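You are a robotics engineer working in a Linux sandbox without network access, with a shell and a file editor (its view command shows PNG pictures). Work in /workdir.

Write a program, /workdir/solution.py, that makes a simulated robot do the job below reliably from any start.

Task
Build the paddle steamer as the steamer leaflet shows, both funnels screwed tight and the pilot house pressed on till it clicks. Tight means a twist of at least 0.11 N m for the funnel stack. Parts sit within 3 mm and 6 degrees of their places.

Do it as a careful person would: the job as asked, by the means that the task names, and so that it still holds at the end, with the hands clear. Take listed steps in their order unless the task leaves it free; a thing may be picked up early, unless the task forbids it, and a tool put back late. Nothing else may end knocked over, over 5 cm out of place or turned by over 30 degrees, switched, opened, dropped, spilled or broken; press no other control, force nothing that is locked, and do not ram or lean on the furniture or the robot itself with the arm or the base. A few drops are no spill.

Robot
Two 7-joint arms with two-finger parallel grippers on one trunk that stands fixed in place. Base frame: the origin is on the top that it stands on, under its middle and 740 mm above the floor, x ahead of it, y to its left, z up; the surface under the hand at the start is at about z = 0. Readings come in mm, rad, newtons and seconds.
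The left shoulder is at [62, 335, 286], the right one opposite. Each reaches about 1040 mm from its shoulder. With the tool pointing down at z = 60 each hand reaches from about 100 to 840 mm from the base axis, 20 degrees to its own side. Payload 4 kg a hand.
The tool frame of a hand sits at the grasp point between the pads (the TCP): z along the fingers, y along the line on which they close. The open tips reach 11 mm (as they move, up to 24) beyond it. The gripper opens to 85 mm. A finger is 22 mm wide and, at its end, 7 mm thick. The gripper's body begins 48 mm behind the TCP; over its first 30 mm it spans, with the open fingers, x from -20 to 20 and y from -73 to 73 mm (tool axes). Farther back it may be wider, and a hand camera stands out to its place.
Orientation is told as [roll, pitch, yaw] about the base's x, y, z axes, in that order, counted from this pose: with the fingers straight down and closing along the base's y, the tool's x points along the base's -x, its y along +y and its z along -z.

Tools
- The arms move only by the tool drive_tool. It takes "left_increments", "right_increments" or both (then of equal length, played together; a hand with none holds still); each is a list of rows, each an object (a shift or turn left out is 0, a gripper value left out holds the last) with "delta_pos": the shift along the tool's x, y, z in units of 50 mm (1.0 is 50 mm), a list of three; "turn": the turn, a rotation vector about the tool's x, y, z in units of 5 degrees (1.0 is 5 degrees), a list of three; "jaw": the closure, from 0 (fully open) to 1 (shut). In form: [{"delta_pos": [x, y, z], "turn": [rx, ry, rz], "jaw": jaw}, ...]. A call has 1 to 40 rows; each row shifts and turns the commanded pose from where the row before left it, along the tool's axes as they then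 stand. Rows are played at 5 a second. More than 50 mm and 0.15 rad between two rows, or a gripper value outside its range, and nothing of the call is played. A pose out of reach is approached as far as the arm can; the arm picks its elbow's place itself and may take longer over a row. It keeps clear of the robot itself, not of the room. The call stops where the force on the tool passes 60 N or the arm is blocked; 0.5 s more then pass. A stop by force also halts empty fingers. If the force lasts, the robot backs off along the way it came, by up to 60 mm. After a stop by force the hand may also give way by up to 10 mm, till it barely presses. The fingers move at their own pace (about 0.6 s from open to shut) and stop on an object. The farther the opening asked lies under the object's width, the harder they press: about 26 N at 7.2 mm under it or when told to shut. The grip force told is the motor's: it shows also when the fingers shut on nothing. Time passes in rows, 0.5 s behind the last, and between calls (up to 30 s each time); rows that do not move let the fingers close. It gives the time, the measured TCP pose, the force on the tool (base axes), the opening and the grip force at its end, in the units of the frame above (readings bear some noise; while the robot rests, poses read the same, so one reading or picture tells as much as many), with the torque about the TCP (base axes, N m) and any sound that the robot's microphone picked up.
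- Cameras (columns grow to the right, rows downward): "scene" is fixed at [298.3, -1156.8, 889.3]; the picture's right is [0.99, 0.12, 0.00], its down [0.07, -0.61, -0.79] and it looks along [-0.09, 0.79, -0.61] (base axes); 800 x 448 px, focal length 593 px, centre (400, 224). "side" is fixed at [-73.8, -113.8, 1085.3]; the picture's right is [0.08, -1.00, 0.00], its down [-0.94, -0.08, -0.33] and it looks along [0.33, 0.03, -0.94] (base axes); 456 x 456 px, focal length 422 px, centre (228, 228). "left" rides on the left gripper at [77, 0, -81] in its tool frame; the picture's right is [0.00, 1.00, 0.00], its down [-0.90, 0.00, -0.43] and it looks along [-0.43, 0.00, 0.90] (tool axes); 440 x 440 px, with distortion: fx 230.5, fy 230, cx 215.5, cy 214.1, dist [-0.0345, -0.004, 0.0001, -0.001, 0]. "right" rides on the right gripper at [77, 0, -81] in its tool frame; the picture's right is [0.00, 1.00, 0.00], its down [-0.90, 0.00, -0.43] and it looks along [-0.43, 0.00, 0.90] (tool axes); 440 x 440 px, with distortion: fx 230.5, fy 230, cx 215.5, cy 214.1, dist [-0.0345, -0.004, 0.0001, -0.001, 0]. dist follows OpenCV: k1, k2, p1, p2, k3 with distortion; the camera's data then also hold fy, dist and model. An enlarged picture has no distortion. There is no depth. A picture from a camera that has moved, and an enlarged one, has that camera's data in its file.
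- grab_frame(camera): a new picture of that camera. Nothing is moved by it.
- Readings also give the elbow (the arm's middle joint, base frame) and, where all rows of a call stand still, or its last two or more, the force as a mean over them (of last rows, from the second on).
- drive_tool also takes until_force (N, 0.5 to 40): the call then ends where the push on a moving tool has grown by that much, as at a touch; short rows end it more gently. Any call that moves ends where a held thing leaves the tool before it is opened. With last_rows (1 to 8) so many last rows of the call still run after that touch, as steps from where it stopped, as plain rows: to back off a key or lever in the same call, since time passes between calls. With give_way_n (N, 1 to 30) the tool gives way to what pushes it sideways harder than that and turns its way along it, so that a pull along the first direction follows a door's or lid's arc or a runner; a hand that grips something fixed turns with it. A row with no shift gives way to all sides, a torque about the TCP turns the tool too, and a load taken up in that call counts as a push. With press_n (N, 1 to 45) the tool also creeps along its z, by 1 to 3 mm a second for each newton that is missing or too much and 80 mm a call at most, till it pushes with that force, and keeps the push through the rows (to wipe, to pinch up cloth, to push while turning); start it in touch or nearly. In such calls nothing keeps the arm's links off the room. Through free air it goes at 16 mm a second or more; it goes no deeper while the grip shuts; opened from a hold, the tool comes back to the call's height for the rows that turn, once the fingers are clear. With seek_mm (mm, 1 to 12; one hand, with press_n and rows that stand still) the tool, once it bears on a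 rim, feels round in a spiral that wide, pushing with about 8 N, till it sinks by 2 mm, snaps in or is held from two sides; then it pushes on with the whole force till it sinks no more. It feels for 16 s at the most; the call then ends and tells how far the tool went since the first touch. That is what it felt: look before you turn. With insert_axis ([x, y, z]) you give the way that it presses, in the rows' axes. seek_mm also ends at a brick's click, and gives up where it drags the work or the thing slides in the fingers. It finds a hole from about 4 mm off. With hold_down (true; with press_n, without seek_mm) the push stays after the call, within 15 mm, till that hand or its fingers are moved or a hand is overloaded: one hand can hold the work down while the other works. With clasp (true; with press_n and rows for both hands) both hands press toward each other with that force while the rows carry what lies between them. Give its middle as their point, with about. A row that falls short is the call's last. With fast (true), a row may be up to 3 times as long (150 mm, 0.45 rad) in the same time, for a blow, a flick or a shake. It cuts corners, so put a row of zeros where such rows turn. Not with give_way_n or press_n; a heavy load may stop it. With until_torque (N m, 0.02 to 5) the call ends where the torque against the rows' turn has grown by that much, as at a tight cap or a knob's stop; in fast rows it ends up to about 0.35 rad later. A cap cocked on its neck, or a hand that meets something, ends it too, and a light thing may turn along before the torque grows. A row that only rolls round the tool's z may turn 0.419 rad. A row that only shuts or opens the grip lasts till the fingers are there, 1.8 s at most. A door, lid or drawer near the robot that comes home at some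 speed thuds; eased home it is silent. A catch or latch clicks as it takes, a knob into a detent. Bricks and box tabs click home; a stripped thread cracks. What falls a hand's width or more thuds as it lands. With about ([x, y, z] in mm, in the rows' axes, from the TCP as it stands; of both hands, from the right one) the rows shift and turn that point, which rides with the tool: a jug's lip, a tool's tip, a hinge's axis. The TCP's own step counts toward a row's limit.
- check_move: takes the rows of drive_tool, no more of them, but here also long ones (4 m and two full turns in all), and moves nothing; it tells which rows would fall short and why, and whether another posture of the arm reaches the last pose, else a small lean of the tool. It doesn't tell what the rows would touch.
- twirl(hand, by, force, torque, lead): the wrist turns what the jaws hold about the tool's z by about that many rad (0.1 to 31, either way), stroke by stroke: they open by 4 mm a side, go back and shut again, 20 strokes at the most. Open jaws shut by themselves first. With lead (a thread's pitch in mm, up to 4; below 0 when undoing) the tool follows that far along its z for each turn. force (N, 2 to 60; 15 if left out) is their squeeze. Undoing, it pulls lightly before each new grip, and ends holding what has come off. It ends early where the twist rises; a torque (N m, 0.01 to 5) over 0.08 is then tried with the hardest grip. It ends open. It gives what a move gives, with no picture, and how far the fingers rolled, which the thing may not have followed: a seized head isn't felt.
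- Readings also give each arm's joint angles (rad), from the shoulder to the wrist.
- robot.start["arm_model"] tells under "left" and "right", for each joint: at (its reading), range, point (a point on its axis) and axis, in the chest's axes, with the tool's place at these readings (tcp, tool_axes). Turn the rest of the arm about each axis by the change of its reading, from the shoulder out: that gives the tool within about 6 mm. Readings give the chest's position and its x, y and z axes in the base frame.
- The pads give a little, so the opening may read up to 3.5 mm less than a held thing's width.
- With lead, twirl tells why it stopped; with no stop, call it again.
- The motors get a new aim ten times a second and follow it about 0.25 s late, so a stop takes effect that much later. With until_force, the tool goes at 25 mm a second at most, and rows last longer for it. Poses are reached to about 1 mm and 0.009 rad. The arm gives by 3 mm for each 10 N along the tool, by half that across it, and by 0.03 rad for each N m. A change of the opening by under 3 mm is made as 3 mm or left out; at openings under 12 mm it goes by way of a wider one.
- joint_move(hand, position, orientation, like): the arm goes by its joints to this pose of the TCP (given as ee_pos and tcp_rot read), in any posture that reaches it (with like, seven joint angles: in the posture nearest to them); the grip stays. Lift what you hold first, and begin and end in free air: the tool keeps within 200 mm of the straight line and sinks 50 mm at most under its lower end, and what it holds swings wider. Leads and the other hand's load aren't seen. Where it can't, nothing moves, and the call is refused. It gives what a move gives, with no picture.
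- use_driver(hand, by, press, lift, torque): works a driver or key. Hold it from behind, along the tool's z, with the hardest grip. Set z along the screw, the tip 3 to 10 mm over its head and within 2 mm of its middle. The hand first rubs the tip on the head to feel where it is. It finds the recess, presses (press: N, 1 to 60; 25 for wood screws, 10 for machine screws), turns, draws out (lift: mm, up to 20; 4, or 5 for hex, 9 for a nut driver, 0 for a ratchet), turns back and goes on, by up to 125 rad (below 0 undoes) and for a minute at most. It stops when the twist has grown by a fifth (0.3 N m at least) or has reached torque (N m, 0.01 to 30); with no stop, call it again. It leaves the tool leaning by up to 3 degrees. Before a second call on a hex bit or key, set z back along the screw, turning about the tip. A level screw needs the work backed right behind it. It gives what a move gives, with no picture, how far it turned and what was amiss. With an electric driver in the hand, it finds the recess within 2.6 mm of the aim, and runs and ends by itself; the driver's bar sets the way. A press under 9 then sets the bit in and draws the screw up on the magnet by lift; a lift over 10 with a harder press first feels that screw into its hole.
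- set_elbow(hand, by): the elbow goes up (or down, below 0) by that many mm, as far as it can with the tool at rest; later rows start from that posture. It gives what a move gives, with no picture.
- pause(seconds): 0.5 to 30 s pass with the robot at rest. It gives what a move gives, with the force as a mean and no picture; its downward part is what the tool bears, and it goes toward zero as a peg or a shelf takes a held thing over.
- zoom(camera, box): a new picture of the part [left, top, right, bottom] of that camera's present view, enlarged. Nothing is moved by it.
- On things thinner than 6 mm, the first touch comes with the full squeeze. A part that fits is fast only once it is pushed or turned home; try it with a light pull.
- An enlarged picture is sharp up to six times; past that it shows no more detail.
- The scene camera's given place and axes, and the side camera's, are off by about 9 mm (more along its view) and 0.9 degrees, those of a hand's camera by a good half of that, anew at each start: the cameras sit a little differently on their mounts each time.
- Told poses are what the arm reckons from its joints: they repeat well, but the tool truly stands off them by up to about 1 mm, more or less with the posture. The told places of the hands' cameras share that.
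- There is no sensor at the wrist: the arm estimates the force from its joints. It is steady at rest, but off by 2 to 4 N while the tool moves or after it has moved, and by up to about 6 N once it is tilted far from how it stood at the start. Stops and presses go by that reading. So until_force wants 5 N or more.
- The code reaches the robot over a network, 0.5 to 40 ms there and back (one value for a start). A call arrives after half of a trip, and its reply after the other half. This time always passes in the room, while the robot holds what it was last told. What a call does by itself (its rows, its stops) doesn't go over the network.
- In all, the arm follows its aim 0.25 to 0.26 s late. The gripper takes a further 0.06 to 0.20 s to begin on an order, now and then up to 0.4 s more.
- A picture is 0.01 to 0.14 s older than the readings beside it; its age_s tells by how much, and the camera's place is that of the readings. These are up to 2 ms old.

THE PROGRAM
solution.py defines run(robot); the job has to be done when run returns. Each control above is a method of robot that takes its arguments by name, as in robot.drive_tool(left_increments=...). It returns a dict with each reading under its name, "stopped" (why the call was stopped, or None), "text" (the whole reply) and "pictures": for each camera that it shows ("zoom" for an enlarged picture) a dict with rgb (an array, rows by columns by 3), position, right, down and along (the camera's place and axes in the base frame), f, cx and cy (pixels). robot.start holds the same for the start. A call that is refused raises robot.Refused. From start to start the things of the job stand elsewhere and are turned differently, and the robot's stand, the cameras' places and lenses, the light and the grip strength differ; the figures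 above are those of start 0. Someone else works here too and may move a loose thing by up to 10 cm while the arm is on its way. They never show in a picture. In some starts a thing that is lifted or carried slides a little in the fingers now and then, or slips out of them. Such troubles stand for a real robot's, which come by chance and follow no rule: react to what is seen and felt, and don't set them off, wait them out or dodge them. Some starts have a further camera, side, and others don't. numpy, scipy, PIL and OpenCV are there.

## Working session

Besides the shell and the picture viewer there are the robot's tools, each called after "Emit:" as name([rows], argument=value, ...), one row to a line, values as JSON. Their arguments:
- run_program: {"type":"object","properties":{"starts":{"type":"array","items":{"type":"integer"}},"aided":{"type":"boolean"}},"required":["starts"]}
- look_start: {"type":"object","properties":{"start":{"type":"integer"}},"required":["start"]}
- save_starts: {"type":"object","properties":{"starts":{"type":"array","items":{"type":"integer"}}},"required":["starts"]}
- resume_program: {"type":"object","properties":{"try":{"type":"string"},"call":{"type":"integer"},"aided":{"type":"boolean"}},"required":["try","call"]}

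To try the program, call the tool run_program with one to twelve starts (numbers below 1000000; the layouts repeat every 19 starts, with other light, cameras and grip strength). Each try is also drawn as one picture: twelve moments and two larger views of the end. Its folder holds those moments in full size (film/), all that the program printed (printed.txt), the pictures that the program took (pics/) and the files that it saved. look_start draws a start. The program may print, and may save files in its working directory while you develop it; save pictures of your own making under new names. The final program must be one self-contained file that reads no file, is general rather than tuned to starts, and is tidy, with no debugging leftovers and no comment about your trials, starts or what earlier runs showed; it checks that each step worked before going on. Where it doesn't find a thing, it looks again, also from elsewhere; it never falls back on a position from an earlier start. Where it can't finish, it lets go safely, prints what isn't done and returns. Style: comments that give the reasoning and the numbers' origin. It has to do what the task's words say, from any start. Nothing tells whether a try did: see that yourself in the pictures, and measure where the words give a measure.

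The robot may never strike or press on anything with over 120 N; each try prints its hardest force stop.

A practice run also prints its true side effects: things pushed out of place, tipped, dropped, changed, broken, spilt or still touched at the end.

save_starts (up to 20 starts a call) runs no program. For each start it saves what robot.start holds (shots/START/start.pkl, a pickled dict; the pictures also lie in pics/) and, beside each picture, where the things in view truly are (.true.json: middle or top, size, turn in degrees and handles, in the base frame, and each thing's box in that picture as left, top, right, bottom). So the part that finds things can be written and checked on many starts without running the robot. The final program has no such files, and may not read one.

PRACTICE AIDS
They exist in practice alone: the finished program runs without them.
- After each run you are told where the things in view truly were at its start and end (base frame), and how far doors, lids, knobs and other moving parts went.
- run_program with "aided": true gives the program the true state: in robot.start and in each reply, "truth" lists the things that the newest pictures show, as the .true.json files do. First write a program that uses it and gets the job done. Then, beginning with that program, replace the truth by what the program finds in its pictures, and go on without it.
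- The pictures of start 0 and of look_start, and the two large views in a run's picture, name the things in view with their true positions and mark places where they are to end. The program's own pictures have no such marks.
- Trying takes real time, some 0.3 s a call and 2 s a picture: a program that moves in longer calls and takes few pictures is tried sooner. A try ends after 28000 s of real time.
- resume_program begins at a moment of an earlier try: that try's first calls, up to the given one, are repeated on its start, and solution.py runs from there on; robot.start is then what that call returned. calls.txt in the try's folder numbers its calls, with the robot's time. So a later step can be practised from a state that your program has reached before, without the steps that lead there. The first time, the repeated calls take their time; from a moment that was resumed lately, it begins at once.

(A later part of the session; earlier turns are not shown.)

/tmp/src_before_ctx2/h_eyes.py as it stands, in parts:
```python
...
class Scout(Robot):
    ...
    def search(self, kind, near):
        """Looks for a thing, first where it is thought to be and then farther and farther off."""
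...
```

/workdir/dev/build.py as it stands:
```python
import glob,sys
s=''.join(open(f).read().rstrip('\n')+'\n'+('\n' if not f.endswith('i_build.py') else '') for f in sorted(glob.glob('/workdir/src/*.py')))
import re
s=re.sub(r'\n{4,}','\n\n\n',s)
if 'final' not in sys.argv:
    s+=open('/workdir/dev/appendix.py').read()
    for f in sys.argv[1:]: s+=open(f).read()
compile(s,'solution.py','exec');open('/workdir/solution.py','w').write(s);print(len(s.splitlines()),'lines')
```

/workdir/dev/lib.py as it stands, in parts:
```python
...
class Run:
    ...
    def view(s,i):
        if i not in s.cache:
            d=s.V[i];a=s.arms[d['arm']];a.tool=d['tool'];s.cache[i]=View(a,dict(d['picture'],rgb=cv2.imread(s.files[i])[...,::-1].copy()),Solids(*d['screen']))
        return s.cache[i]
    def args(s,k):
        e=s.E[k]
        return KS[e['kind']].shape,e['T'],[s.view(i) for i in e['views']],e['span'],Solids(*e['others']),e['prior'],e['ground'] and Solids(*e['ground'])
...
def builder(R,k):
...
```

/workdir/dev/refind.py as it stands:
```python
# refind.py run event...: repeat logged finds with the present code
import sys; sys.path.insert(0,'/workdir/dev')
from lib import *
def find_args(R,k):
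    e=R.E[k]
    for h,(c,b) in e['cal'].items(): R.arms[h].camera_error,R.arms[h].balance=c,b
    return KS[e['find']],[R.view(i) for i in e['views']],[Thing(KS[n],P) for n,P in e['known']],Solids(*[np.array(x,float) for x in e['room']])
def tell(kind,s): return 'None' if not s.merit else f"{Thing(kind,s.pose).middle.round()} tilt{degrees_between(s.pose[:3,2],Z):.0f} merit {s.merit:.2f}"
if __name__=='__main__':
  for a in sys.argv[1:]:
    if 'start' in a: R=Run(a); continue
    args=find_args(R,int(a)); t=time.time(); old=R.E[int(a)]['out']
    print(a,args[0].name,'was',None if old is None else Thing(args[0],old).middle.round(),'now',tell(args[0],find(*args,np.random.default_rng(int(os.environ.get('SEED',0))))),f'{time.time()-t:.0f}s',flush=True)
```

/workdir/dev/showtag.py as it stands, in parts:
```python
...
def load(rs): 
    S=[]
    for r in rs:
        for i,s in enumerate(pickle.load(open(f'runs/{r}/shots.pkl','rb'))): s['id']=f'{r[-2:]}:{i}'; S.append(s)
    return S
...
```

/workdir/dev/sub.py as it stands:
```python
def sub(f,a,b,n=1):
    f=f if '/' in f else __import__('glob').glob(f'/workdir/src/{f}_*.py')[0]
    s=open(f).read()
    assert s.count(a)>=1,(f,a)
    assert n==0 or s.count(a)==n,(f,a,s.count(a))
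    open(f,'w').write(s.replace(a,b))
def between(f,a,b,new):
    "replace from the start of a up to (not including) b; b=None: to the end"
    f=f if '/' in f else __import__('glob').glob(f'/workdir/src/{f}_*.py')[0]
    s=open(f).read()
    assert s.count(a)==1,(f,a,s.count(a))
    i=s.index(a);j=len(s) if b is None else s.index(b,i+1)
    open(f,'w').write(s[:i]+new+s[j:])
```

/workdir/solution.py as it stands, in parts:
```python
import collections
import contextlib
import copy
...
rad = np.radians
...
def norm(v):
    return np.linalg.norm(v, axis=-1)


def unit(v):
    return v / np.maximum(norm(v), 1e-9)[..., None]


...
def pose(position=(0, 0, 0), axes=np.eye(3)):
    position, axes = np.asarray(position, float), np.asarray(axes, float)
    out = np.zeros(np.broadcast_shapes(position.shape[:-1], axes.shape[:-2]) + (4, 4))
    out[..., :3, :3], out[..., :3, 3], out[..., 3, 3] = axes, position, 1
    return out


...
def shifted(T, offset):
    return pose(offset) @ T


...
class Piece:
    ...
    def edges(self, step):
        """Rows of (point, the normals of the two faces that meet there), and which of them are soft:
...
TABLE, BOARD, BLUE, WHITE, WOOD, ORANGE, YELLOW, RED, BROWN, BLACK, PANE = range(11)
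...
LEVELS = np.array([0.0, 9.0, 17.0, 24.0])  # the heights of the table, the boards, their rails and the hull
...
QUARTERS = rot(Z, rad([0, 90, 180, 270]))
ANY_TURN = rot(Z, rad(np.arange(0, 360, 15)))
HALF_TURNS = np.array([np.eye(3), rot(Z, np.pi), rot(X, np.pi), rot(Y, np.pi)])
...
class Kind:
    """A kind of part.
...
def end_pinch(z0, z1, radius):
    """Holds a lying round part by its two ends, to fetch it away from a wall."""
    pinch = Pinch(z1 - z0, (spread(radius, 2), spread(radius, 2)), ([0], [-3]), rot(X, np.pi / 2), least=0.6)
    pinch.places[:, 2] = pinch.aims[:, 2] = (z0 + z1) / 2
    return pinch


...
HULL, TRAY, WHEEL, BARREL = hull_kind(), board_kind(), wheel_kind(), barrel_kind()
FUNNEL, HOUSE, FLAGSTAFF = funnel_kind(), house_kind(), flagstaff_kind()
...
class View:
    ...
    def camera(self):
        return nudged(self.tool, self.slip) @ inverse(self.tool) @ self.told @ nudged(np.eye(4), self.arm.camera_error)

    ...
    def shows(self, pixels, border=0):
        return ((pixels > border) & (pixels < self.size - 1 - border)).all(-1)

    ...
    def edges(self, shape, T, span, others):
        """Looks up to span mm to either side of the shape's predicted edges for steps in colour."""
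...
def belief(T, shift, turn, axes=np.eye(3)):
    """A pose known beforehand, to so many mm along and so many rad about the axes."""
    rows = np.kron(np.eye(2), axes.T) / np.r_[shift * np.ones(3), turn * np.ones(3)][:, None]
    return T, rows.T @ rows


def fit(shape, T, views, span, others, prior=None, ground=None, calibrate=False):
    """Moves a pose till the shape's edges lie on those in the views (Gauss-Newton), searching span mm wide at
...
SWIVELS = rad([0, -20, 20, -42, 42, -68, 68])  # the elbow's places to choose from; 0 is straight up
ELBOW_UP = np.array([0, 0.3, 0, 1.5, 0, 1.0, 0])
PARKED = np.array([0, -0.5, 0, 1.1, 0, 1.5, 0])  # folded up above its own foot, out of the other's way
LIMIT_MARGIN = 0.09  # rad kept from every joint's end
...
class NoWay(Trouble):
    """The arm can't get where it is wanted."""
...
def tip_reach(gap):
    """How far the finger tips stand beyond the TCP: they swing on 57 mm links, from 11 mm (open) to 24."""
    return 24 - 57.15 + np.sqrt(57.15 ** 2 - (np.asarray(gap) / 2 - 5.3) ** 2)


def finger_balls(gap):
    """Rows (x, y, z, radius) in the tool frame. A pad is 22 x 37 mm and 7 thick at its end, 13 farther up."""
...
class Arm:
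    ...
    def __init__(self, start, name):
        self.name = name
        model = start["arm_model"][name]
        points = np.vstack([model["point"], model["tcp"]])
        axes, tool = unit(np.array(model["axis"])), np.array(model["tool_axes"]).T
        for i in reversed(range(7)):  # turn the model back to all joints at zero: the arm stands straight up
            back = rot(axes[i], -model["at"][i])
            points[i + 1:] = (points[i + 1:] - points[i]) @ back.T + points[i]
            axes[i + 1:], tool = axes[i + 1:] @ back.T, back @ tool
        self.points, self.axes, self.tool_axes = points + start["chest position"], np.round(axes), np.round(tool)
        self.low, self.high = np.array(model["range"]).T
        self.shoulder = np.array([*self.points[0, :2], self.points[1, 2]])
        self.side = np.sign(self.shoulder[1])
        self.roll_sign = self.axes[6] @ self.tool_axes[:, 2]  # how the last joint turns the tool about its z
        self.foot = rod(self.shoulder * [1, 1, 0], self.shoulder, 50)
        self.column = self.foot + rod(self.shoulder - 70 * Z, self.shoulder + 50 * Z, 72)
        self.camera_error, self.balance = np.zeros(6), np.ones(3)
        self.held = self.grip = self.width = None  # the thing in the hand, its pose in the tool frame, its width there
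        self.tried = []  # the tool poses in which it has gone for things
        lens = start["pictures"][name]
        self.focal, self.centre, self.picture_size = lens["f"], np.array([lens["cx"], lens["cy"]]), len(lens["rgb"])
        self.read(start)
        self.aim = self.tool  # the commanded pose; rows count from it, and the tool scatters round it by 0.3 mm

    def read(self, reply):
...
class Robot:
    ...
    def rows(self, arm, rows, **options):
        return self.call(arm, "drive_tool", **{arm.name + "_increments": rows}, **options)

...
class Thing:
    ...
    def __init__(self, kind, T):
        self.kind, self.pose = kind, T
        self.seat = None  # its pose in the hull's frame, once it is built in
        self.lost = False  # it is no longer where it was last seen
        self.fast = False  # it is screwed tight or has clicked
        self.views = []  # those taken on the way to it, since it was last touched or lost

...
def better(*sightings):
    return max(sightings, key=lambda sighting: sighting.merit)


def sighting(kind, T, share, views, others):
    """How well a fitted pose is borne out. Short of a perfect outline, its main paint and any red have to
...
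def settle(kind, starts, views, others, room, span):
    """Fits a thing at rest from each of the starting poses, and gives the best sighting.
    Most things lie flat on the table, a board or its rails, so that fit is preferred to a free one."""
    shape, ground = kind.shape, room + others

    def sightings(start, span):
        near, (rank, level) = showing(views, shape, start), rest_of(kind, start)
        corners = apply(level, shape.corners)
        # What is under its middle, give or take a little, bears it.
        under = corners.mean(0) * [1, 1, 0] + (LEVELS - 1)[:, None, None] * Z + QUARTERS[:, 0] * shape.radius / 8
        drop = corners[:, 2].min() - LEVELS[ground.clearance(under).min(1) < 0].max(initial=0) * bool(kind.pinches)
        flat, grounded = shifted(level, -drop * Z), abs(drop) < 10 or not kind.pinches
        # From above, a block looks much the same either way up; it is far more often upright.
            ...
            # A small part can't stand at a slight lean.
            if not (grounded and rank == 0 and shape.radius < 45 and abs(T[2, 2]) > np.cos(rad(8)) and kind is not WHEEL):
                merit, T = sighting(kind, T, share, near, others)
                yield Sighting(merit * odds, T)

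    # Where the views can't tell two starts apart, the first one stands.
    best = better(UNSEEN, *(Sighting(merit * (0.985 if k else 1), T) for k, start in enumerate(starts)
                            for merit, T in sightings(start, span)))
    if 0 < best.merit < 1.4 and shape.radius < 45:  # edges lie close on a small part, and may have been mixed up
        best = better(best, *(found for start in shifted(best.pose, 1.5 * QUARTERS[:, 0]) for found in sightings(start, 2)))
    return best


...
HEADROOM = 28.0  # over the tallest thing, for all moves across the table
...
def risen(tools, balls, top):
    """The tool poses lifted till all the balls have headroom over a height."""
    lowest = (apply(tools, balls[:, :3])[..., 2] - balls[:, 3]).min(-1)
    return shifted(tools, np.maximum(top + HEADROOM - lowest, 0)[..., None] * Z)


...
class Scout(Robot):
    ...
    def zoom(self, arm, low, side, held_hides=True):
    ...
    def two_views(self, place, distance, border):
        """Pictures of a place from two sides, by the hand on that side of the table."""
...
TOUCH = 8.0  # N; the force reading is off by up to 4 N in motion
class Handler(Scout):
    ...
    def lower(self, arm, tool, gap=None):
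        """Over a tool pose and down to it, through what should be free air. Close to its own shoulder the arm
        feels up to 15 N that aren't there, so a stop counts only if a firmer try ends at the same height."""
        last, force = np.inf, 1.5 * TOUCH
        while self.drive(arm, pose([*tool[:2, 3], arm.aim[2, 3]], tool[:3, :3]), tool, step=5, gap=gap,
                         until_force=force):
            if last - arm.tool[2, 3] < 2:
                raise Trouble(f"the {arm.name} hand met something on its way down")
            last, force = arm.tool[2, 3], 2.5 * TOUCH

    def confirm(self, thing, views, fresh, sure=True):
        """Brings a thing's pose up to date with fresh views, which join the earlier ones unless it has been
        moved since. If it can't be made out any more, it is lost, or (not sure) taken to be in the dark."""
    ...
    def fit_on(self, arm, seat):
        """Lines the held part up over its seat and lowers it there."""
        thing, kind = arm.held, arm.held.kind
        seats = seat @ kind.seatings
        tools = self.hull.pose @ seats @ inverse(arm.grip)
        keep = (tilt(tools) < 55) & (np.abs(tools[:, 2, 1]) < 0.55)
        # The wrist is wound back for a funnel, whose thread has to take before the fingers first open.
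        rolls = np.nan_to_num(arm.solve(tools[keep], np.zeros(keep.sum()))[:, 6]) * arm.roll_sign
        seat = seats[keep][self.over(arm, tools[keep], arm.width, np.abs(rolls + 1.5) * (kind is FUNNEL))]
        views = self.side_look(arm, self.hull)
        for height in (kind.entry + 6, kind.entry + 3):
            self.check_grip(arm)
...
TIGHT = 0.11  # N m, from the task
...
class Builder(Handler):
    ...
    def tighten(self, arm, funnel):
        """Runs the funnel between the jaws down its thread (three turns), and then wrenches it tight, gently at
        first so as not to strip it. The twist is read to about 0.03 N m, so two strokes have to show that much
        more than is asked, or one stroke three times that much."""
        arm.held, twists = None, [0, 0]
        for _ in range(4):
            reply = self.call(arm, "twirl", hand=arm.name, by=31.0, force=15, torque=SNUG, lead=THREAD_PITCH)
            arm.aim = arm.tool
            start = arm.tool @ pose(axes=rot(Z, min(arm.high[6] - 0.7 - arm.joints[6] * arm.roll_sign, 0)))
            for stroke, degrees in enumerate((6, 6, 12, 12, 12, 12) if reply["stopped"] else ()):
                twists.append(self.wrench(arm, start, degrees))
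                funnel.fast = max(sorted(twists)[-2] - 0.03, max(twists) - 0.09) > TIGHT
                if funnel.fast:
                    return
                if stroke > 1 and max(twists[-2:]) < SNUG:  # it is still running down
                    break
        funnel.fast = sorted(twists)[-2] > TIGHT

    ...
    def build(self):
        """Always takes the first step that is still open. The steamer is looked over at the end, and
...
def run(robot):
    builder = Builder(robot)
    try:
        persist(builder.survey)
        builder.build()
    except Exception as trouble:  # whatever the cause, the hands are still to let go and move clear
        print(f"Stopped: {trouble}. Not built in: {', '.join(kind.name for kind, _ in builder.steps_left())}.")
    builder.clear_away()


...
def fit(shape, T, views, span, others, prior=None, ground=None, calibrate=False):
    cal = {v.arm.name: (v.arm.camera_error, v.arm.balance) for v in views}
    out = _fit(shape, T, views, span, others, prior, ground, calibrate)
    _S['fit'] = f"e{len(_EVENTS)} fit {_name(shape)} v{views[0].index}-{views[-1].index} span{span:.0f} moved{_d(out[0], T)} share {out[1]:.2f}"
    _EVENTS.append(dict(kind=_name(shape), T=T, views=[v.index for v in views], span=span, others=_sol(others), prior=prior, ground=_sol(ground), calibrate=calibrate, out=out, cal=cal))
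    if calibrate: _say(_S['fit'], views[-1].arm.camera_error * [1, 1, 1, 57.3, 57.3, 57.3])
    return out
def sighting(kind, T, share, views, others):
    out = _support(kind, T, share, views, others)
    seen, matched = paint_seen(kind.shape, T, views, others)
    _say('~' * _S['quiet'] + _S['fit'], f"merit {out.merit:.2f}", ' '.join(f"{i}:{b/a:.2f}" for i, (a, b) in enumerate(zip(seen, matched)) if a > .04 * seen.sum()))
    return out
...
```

```bash
cd /workdir; python3 - <<'EOF'
import sys; sys.path.insert(0,'dev')
from sub import *
sub('i','''            last, force = arm.tool[2, 3], 2.5 * TOUCH
''','''            last, force = arm.tool[2, 3], 2.5 * TOUCH
        if norm(arm.tool[:3, 3] - tool[:3, 3]) > 6:
            raise NoWay(f"the {arm.name} arm fell short")
''')
import pickle
st=pickle.load(open('shots/0/start.pkl','rb')); print(st['arm_model']['left']['range'])
EOF
python3 dev/build.py final; awk 'length>120{print FILENAME": "FNR": "length}' src/*.py; python3 - <<'EOF'
import ast,re,collections
s=open('/workdir/solution.py').read(); t=ast.parse(s)
names=collections.Counter(re.findall(r'[A-Za-z_]\w*',s))
defs=set()
for n in ast.walk(t):
    if isinstance(n,(ast.FunctionDef,ast.ClassDef)): defs.add(n.name)
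    if isinstance(n,ast.Name) and isinstance(n.ctx,ast.Store) and n.id.isupper(): defs.add(n.id)
    if isinstance(n,ast.Attribute) and isinstance(n.ctx,ast.Store): defs.add(n.attr)
    if isinstance(n,ast.alias): defs.add(n.asname or n.name)
print('once:',[d for d in defs if names[d]<2])
for f in ast.walk(t):
    if isinstance(f,ast.FunctionDef):
        st={n.id for n in ast.walk(f) if isinstance(n,ast.Name) and isinstance(n.ctx,ast.Store)}|{a.arg for a in f.args.args}
        ld={n.id for n in ast.walk(f) if isinstance(n,ast.Name) and isinstance(n.ctx,ast.Load)}
        if st-ld-{'_','self'}: print(f.name,st-ld-{'_','self'})
EOF
sed -n '1,/^class View/p' src/d_vision.py
```

```text
[[-3.05433, 3.05433], [-2.19911, 2.19911], [-3.05433, 3.05433], [0.03491, 2.53073], [-3.05433, 3.05433], [-2.04204, 2.04204], [-3.05433, 3.05433]]
2243 lines
src/c_parts.py: 139: 126
src/d_vision.py: 191: 126
src/d_vision.py: 225: 123
src/d_vision.py: 263: 136
src/e_arm.py: 60: 121
src/e_arm.py: 164: 121
src/f_world.py: 164: 122
src/f_world.py: 172: 124
src/g_plan.py: 172: 134
src/h_eyes.py: 19: 123
src/h_eyes.py: 89: 123
src/i_build.py: 357: 129
src/i_build.py: 364: 125
once: ['__add__', 'ELBOW_UP']
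fit_on {'thing'}

# ----------------------------------------------------------------------------------------------
# Vision. Colours tell roughly where a part lies; its edges then give its pose to tenths of a mm.
# ----------------------------------------------------------------------------------------------

# Each camera is balanced so that the table looks like TABLE_RGB. Then every paint keeps to these ranges
# of hue (degrees), saturation and value; paints that look different in the shade have a second row.
TABLE_RGB = np.array([110, 125, 95])
PAINT_RANGES = [(TABLE, 75, 106, 0.14, 0.5, 25, 400), (BOARD, 22, 36, 0.15, 0.38, 42, 168),
                (BLUE, 180, 230, 0.17, 2, 12, 400), (RED, -10, 12.5, 0.33, 2, 25, 400), (RED, -10, 21, 0.4, 2, 14, 56),
                (WHITE, -99, 400, -1, 0.14, 135, 400), (WHITE, 34, 74, 0.08, 0.42, 35, 150),
                (WOOD, 28, 50, 0.38, 0.7, 35, 200), (WOOD, 29, 54, 0.14, 0.5, 155, 400),
                (ORANGE, 26, 40, 0.52, 2, 30, 400), (BROWN, 13, 28, 0.37, 0.8, 16, 185),
                (YELLOW, 41, 68, 0.36, 2, 100, 400), (YELLOW, 26, 50, 0.62, 2, 30, 160),
                (BLACK, -99, 400, -1, 0.12, 1, 140), (BLACK, -99, 400, -1, 0.36, 1, 42),
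                (PANE, 180, 260, 0.1, 2, 1, 400), (PANE, -99, 400, -1, 2, 1, 55)]
OPPONENT = np.array([[0.33, 0.33, 0.33], [0.9, -0.9, 0], [0.45, 0.45, -0.9]], np.float32)


def paint_shares(rgb):
    """For each pixel and each paint, from 0 to 1, how well the one matches the other."""
    hue, saturation, value = cv2.split(cv2.cvtColor(rgb.astype(np.float32), cv2.COLOR_RGB2HSV))
    hue, value = (hue + 60) % 360 - 60, np.log(value + 2)
    shares = np.zeros((PANE + 1, *hue.shape), np.float32)
    for paint, h0, h1, s0, s1, v0, v1 in PAINT_RANGES:
        inside = np.minimum.reduce([(hue - h0) / 4, (h1 - hue) / 4, (saturation - s0) / 0.04, (s1 - saturation) / 0.04,
                                    (value - np.log(v0)) / 0.15, (np.log(v1) - value) / 0.15])
        shares[paint] = np.maximum(shares[paint], np.clip(inside + 0.5, 0, 1))
    return np.moveaxis(shares, 0, -1)


def colour_balance(views):
    """The gains that give the table, the largest green thing in these views, its standard colour."""
    rgb = np.concatenate([view.rgb[::3, ::3].reshape(-1, 3) for view in views]).astype(np.float32)
    hue, saturation, value = cv2.cvtColor(rgb[None], cv2.COLOR_RGB2HSV)[0].T
    green = (hue > 62) & (hue < 160) & (saturation > 0.12) & (value > 35)
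    if green.mean() < 0.03:
        raise Trouble("the table is not in view")
    gains = TABLE_RGB / np.median(rgb[green], 0)
    return TABLE_RGB / np.median(rgb[paint_shares(rgb[None] * gains)[0, :, TABLE] > 0.5], 0)


# Measured edge points: where they are predicted, the directions across them, how far off they were found (mm),
# their weights, mm per pixel, whether the direction leads out of the outline (1) or into it (-1), and the light.
Edges = collections.namedtuple("Edges", "points directions offsets weights scale side light")


class View:
```

```bash
cd /workdir; python3 - <<'EOF'
import re,glob,numpy as np
E=[]
for f in glob.glob('runs/02[2-5]*/log.txt'):
    for l in open(f):
        if re.search(r"until_force': (12|20)",l) and 'STOP' not in l:
            m=re.search(r'err\[([^]]*)\]',l); E.append((np.linalg.norm([float(x) for x in m.group(1).split()]),f[5:17],l[:5]))
E.sort(reverse=True); print(len(E),[(round(a,1),b,c) for a,b,c in E[:8]])
EOF
for p in c_parts:139 d_vision:191 d_vision:225 d_vision:263 e_arm:60 e_arm:164 f_world:164 f_world:172 g_plan:172 h_eyes:19 h_eyes:89 i_build:357 i_build:364; do sed -n "${p#*:}p" src/${p%:*}.py; done
```

```text
2354 [(np.float64(129.5), '025_start122', ' 490 '), (np.float64(111.9), '025_start122', ' 487 '), (np.float64(3.8), '022_start86/', ' 237 '), (np.float64(3.5), '022_start86/', ' 148 '), (np.float64(3.1), '023_start104', ' 517 '), (np.float64(2.9), '022_start89/', ' 448 '), (np.float64(2.7), '025_start117', ' 746 '), (np.float64(2.7), '023_start101', ' 784 ')]
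    return Kind("funnel", pieces, 1.5, RED, [[Z], [unit(X + 0.04 * Z)], [-Z]], [*pinches, end_pinch(0, 53, 8)], same=ANY_TURN,
            rows[:, 6:12] = -np.c_[directions @ camera[:3, :3], np.cross(points - camera[:3, 3], directions) @ camera[:3, :3]]
        rows = np.flatnonzero(view.shows(pixels[:, 0], -shape.radius * view.focal / np.maximum(depths[:, 0], 50)[:, None]))
        height = np.where(rng.random(n) < 0.9, rng.choice(LEVELS, n, p=[0.24, 0.48, 0.24, 0.04]), rng.uniform(0, 100, n)) - floors[rest]
                      + [(0, y, -73, 20) for y in (-20, 0, 20)] + [(0, 0, z, 40) for z in (-112, -140, -175, -210, -250)]
        return np.concatenate([points[..., [a], :] * (1 - t) + points[..., [b], :] * t for a, b in ((1, 3), (3, 5))], -2)
            if not (grounded and rank == 0 and shape.radius < 45 and abs(T[2, 2]) > np.cos(rad(8)) and kind is not WHEEL):
        best = better(best, *(found for start in shifted(best.pose, 1.5 * QUARTERS[:, 0]) for found in sightings(start, 2)))
    starts = risen(pose(tips, axes) @ pose(-tip_reach(0) * Z), finger_balls(0), max(floor, 0) + rng.uniform(2, 4.5, count) - HEADROOM)
        return [thing for thing in self.things if not thing.lost and thing not in (*but, *(arm.held for arm in self.arms))]
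            views.append(self.zoom(arm, np.clip((part.min(0) + part.max(0) - side) / 2, 0, size - side), side, held_hides))
        merit, T = better(*(sighting(kind, *fit(kind.shape, start, views, span, others, belief(start, 1.5, 0.04)), views, others)
            return self.two_views(np.mean([part.middle for part in parts], 0), 230, max(60, 20 + parts[0].kind.shape.radius))
```

```bash
cd /workdir; python3 - <<'EOF'
import sys; sys.path.insert(0,'dev')
from sub import *
sub('i','tool[:3, 3]) > 6:\n            raise NoWay(f"the {arm.name} arm fell short")','tool[:3, 3]) > 8:\n            raise NoWay(f"the {arm.name} arm fell short")')
sub('c','''    return Kind("funnel", pieces, 1.5, RED, [[Z], [unit(X + 0.04 * Z)], [-Z]], [*pinches, end_pinch(0, 53, 8)], same=ANY_TURN,
                alike=HALF_TURNS[::2], entry=12)''','''    return Kind("funnel", pieces, 1.5, RED, [[Z], [unit(X + 0.04 * Z)], [-Z]], [*pinches, end_pinch(0, 53, 8)],
                same=ANY_TURN, alike=HALF_TURNS[::2], entry=12)''')
sub('d','''            rows[:, 6:12] = -np.c_[directions @ camera[:3, :3], np.cross(points - camera[:3, 3], directions) @ camera[:3, :3]]
''','''            rows[:, 6:9] = -directions @ camera[:3, :3]
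            rows[:, 9:12] = -np.cross(points - camera[:3, 3], directions) @ camera[:3, :3]
''')
sub('d','''        rows = np.flatnonzero(view.shows(pixels[:, 0], -shape.radius * view.focal / np.maximum(depths[:, 0], 50)[:, None]))
''','''        rows = np.flatnonzero(view.shows(pixels[:, 0], -shape.radius * view.focal / np.maximum(depths, 50)))
''')
sub('d','''        height = np.where(rng.random(n) < 0.9, rng.choice(LEVELS, n, p=[0.24, 0.48, 0.24, 0.04]), rng.uniform(0, 100, n)) - floors[rest]
''','''        height = np.where(rng.random(n) < 0.9, rng.choice(LEVELS, n, p=[0.24, 0.48, 0.24, 0.04]),
                          rng.uniform(0, 100, n)) - floors[rest]
''')
sub('e','''                      + [(0, y, -73, 20) for y in (-20, 0, 20)] + [(0, 0, z, 40) for z in (-112, -140, -175, -210, -250)]
''','''                      + [(0, y, -73, 20) for y in (-20, 0, 20)]
                      + [(0, 0, z, 40) for z in (-112, -140, -175, -210, -250)]
''')
sub('e','''        return np.concatenate([points[..., [a], :] * (1 - t) + points[..., [b], :] * t for a, b in ((1, 3), (3, 5))], -2)
''','''        return np.concatenate([points[..., [k], :] * (1 - t) + points[..., [k + 2], :] * t for k in (1, 3)], -2)
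''')
sub('e','''ELBOW_UP = np.array([0, 0.3, 0, 1.5, 0, 1.0, 0])
''','')
sub('f','''            if not (grounded and rank == 0 and shape.radius < 45 and abs(T[2, 2]) > np.cos(rad(8)) and kind is not WHEEL):
''','''            if not (grounded and rank == 0 and small and abs(T[2, 2]) > np.cos(rad(8)) and kind is not WHEEL):
''')
sub('f','''    shape, ground = kind.shape, room + others
''','''    shape, ground, small = kind.shape, room + others, kind.shape.radius < 45
''')
sub('f','''    if 0 < best.merit < 1.4 and shape.radius < 45:  # edges lie close on a small part, and may have been mixed up
        best = better(best, *(found for start in shifted(best.pose, 1.5 * QUARTERS[:, 0]) for found in sightings(start, 2)))
''','''    if 0 < best.merit < 1.4 and small:  # edges lie close on a small part, and may have been mixed up
        for start in shifted(best.pose, 1.5 * QUARTERS[:, 0]):
            best = better(best, *sightings(start, 2))
''')
sub('g','''    starts = risen(pose(tips, axes) @ pose(-tip_reach(0) * Z), finger_balls(0), max(floor, 0) + rng.uniform(2, 4.5, count) - HEADROOM)
''','''    heights = max(floor, 0) + rng.uniform(2, 4.5, count)
    starts = risen(pose(tips, axes) @ pose(-tip_reach(0) * Z), finger_balls(0), heights - HEADROOM)
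''')
sub('h','''        return [thing for thing in self.things if not thing.lost and thing not in (*but, *(arm.held for arm in self.arms))]
''','''        """The things whose places are known and that are in no hand."""
        but += tuple(arm.held for arm in self.arms)
        return [thing for thing in self.things if not thing.lost and thing not in but]
''')
sub('h','''            views.append(self.zoom(arm, np.clip((part.min(0) + part.max(0) - side) / 2, 0, size - side), side, held_hides))
''','''            low = np.clip((part.min(0) + part.max(0) - side) / 2, 0, size - side)
            views.append(self.zoom(arm, low, side, held_hides))
''')
sub('i','''        merit, T = better(*(sighting(kind, *fit(kind.shape, start, views, span, others, belief(start, 1.5, 0.04)), views, others)
                            for start in starts for span in (3, 1.5)))
''','''        fits = (fit(kind.shape, start, views, span, others, belief(start, 1.5, 0.04))
                for start in starts for span in (3, 1.5))
        merit, T = better(*(sighting(kind, T, share, views, others) for T, share in fits))
''')
sub('i','''            return self.two_views(np.mean([part.middle for part in parts], 0), 230, max(60, 20 + parts[0].kind.shape.radius))
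''','''            border = max(60, 20 + parts[0].kind.shape.radius)
            return self.two_views(np.mean([part.middle for part in parts], 0), 230, border)
''')
sub('i','''        thing, kind = arm.held, arm.held.kind
        seats''','''        kind = arm.held.kind
        seats''')
sub('a','''import collections
''','''"""Builds the toy paddle steamer in the order of its leaflet.

The hand cameras map the table and find every part by fitting a model of it to colours and edges. Then, step by
step, a grip is planned that has room both where the part lies and on its seat (a part that lies over is first stood
up), the part is looked at again on the way to it, measured in the fingers, lowered by feel and checked on its seat.
The funnels are screwed down till the twist shows them tight; the pilot house is pressed till it is heard to click.
A part that has been moved or has slipped out is looked for and taken up from where it then lies.
"""

import collections
''')
EOF
python3 dev/build.py final; awk 'length>120{print FILENAME": "FNR": "length}' src/*.py; grep -niE 'trial|\brun[s ]|\bstarts?\b.*(show|seen)|earlier|debug|todo:|practi|layout' solution.py | grep -E '#|"""' | cut -c1-170; grep -n 'print(\|open(' solution.py
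```

```text
2261 lines
178:    """A box or a cylinder that runs along its own z from z0 to z1. taper scales its top face.
186:        self.runs_into = {}  # the next sections of a turned part, below (-1) and above (1)
295:            # No edge shows where a face runs on into another piece of the same colour.
347:# A part's x runs towards the bow and its z upwards, as it sits in the finished steamer.
729:            # count less, as they run into its shadow.
1812:        """Brings a thing's pose up to date with fresh views, which join the earlier ones unless it has been
2091:        """Runs the funnel between the jaws down its thread (three turns), and then wrenches it tight, gently at
2260:        print(f"Stopped: {trouble}. Not built in: {', '.join(kind.name for kind, _ in builder.steps_left())}.")
```

```bash
cd /workdir; export OMP_NUM_THREADS=1 OPENBLAS_NUM_THREADS=1; ls runs/025_start121 | head -20; grep -n twirl runs/025_start121/calls.txt | head -3 | cut -c1-400; sed -n '520,524p' runs/025_start121/calls.txt | cut -c1-300; python3 dev/refind.py 024_start115 1807 & timeout 500 python3 dev/t5.py 50 51 52 53 | cut -c1-330; wait
```

```text
calls.txt
events.pkl
film
film.png
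log.txt
pics
printed.txt
solution.py
511:511 816.0 s twirl
512:512 839.3 s twirl
602:602 1065.5 s twirl
520 848.8 s drive_tool
521 851.1 s drive_tool
522 853.2 s drive_tool
523 853.2 s zoom
524 854.3 s drive_tool
1807 berth block was [ 175. -340.   19.] now [ 175. -340.   19.] tilt16 merit 1.38 2s
12 padd:l*0 6.7 m4 0 | salo:r 8.7 m8 0 | funn:r*0 8.1 m8 30 | flag:l*0 9.4 m8 15 | flag:l 9.3 m8 15 15s
   again: barr none; without flag 7.2 | barr none; without flag 8.1 | padd 7.4 tilt15
13 bert:r 9.0 m8 30 | roof:r 6.7 m4 0 | funn:r*1 7.7 m8 3 8s
   again: barr none; without flag 7.0 | barr none; without flag 7.1 | padd none; without flag None
14 salo:r 8.4 m8 0 | bert:l 9.8 m8 15 | funn:r*1 6.7 m8 19 | funn:r*1 8.2 m8 15 11s
   again: barr none; without flag 6.4 | barr none; without flag 7.8 | padd 7.9 tilt0
15 salo:l 8.7 m8 30 7s
   again: barr none; without flag 6.2 | barr none; without flag 7.6 | padd 6.6 tilt0
```

```bash
cd /workdir; python3 - <<'EOF'
import sys; sys.path.insert(0,'dev')
from sub import *
sub('f','''        self.views = []  # those''','''        self.twist = 0.0  # the most that it has borne on its thread, in N m
        self.views = []  # those''')
sub('i','''                funnel.fast = max(sorted(twists)[-2] - 0.03, max(twists) - 0.09) > TIGHT
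''','''                funnel.twist = max(twists)
                funnel.fast = max(sorted(twists)[-2] - 0.03, funnel.twist - 0.09) > TIGHT
''')
sub('i','''        builder.build()
''','''        builder.build()
        twists = " and ".join(f"{thing.twist:.2f}" for thing in builder.things if thing.kind is FUNNEL)
        print(f"The steamer is built: the funnels bore {twists} N m, and the pilot house clicked.")
''')
EOF
python3 dev/build.py final; rm -rf /tmp/src_026; cp -r src /tmp/src_026; cp solution.py /workdir/dev/final_026.py; tail -22 solution.py
```

```text
2265 lines
        raise Hopeless("parts keep coming out of their seats")

    def clear_away(self):
        """Puts down what a hand still holds, and takes both hands out of the way."""
        for arm in self.arms:
            for _ in range(3):
                with contextlib.suppress(Trouble):
                    if arm.held:
                        self.set_down(arm)
                    self.park(arm)


def run(robot):
    builder = Builder(robot)
    try:
        persist(builder.survey)
        builder.build()
        twists = " and ".join(f"{thing.twist:.2f}" for thing in builder.things if thing.kind is FUNNEL)
        print(f"The steamer is built: the funnels bore {twists} N m, and the pilot house clicked.")
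    except Exception as trouble:  # whatever the cause, the hands are still to let go and move clear
        print(f"Stopped: {trouble}. Not built in: {', '.join(kind.name for kind, _ in builder.steps_left())}.")
    builder.clear_away()
```

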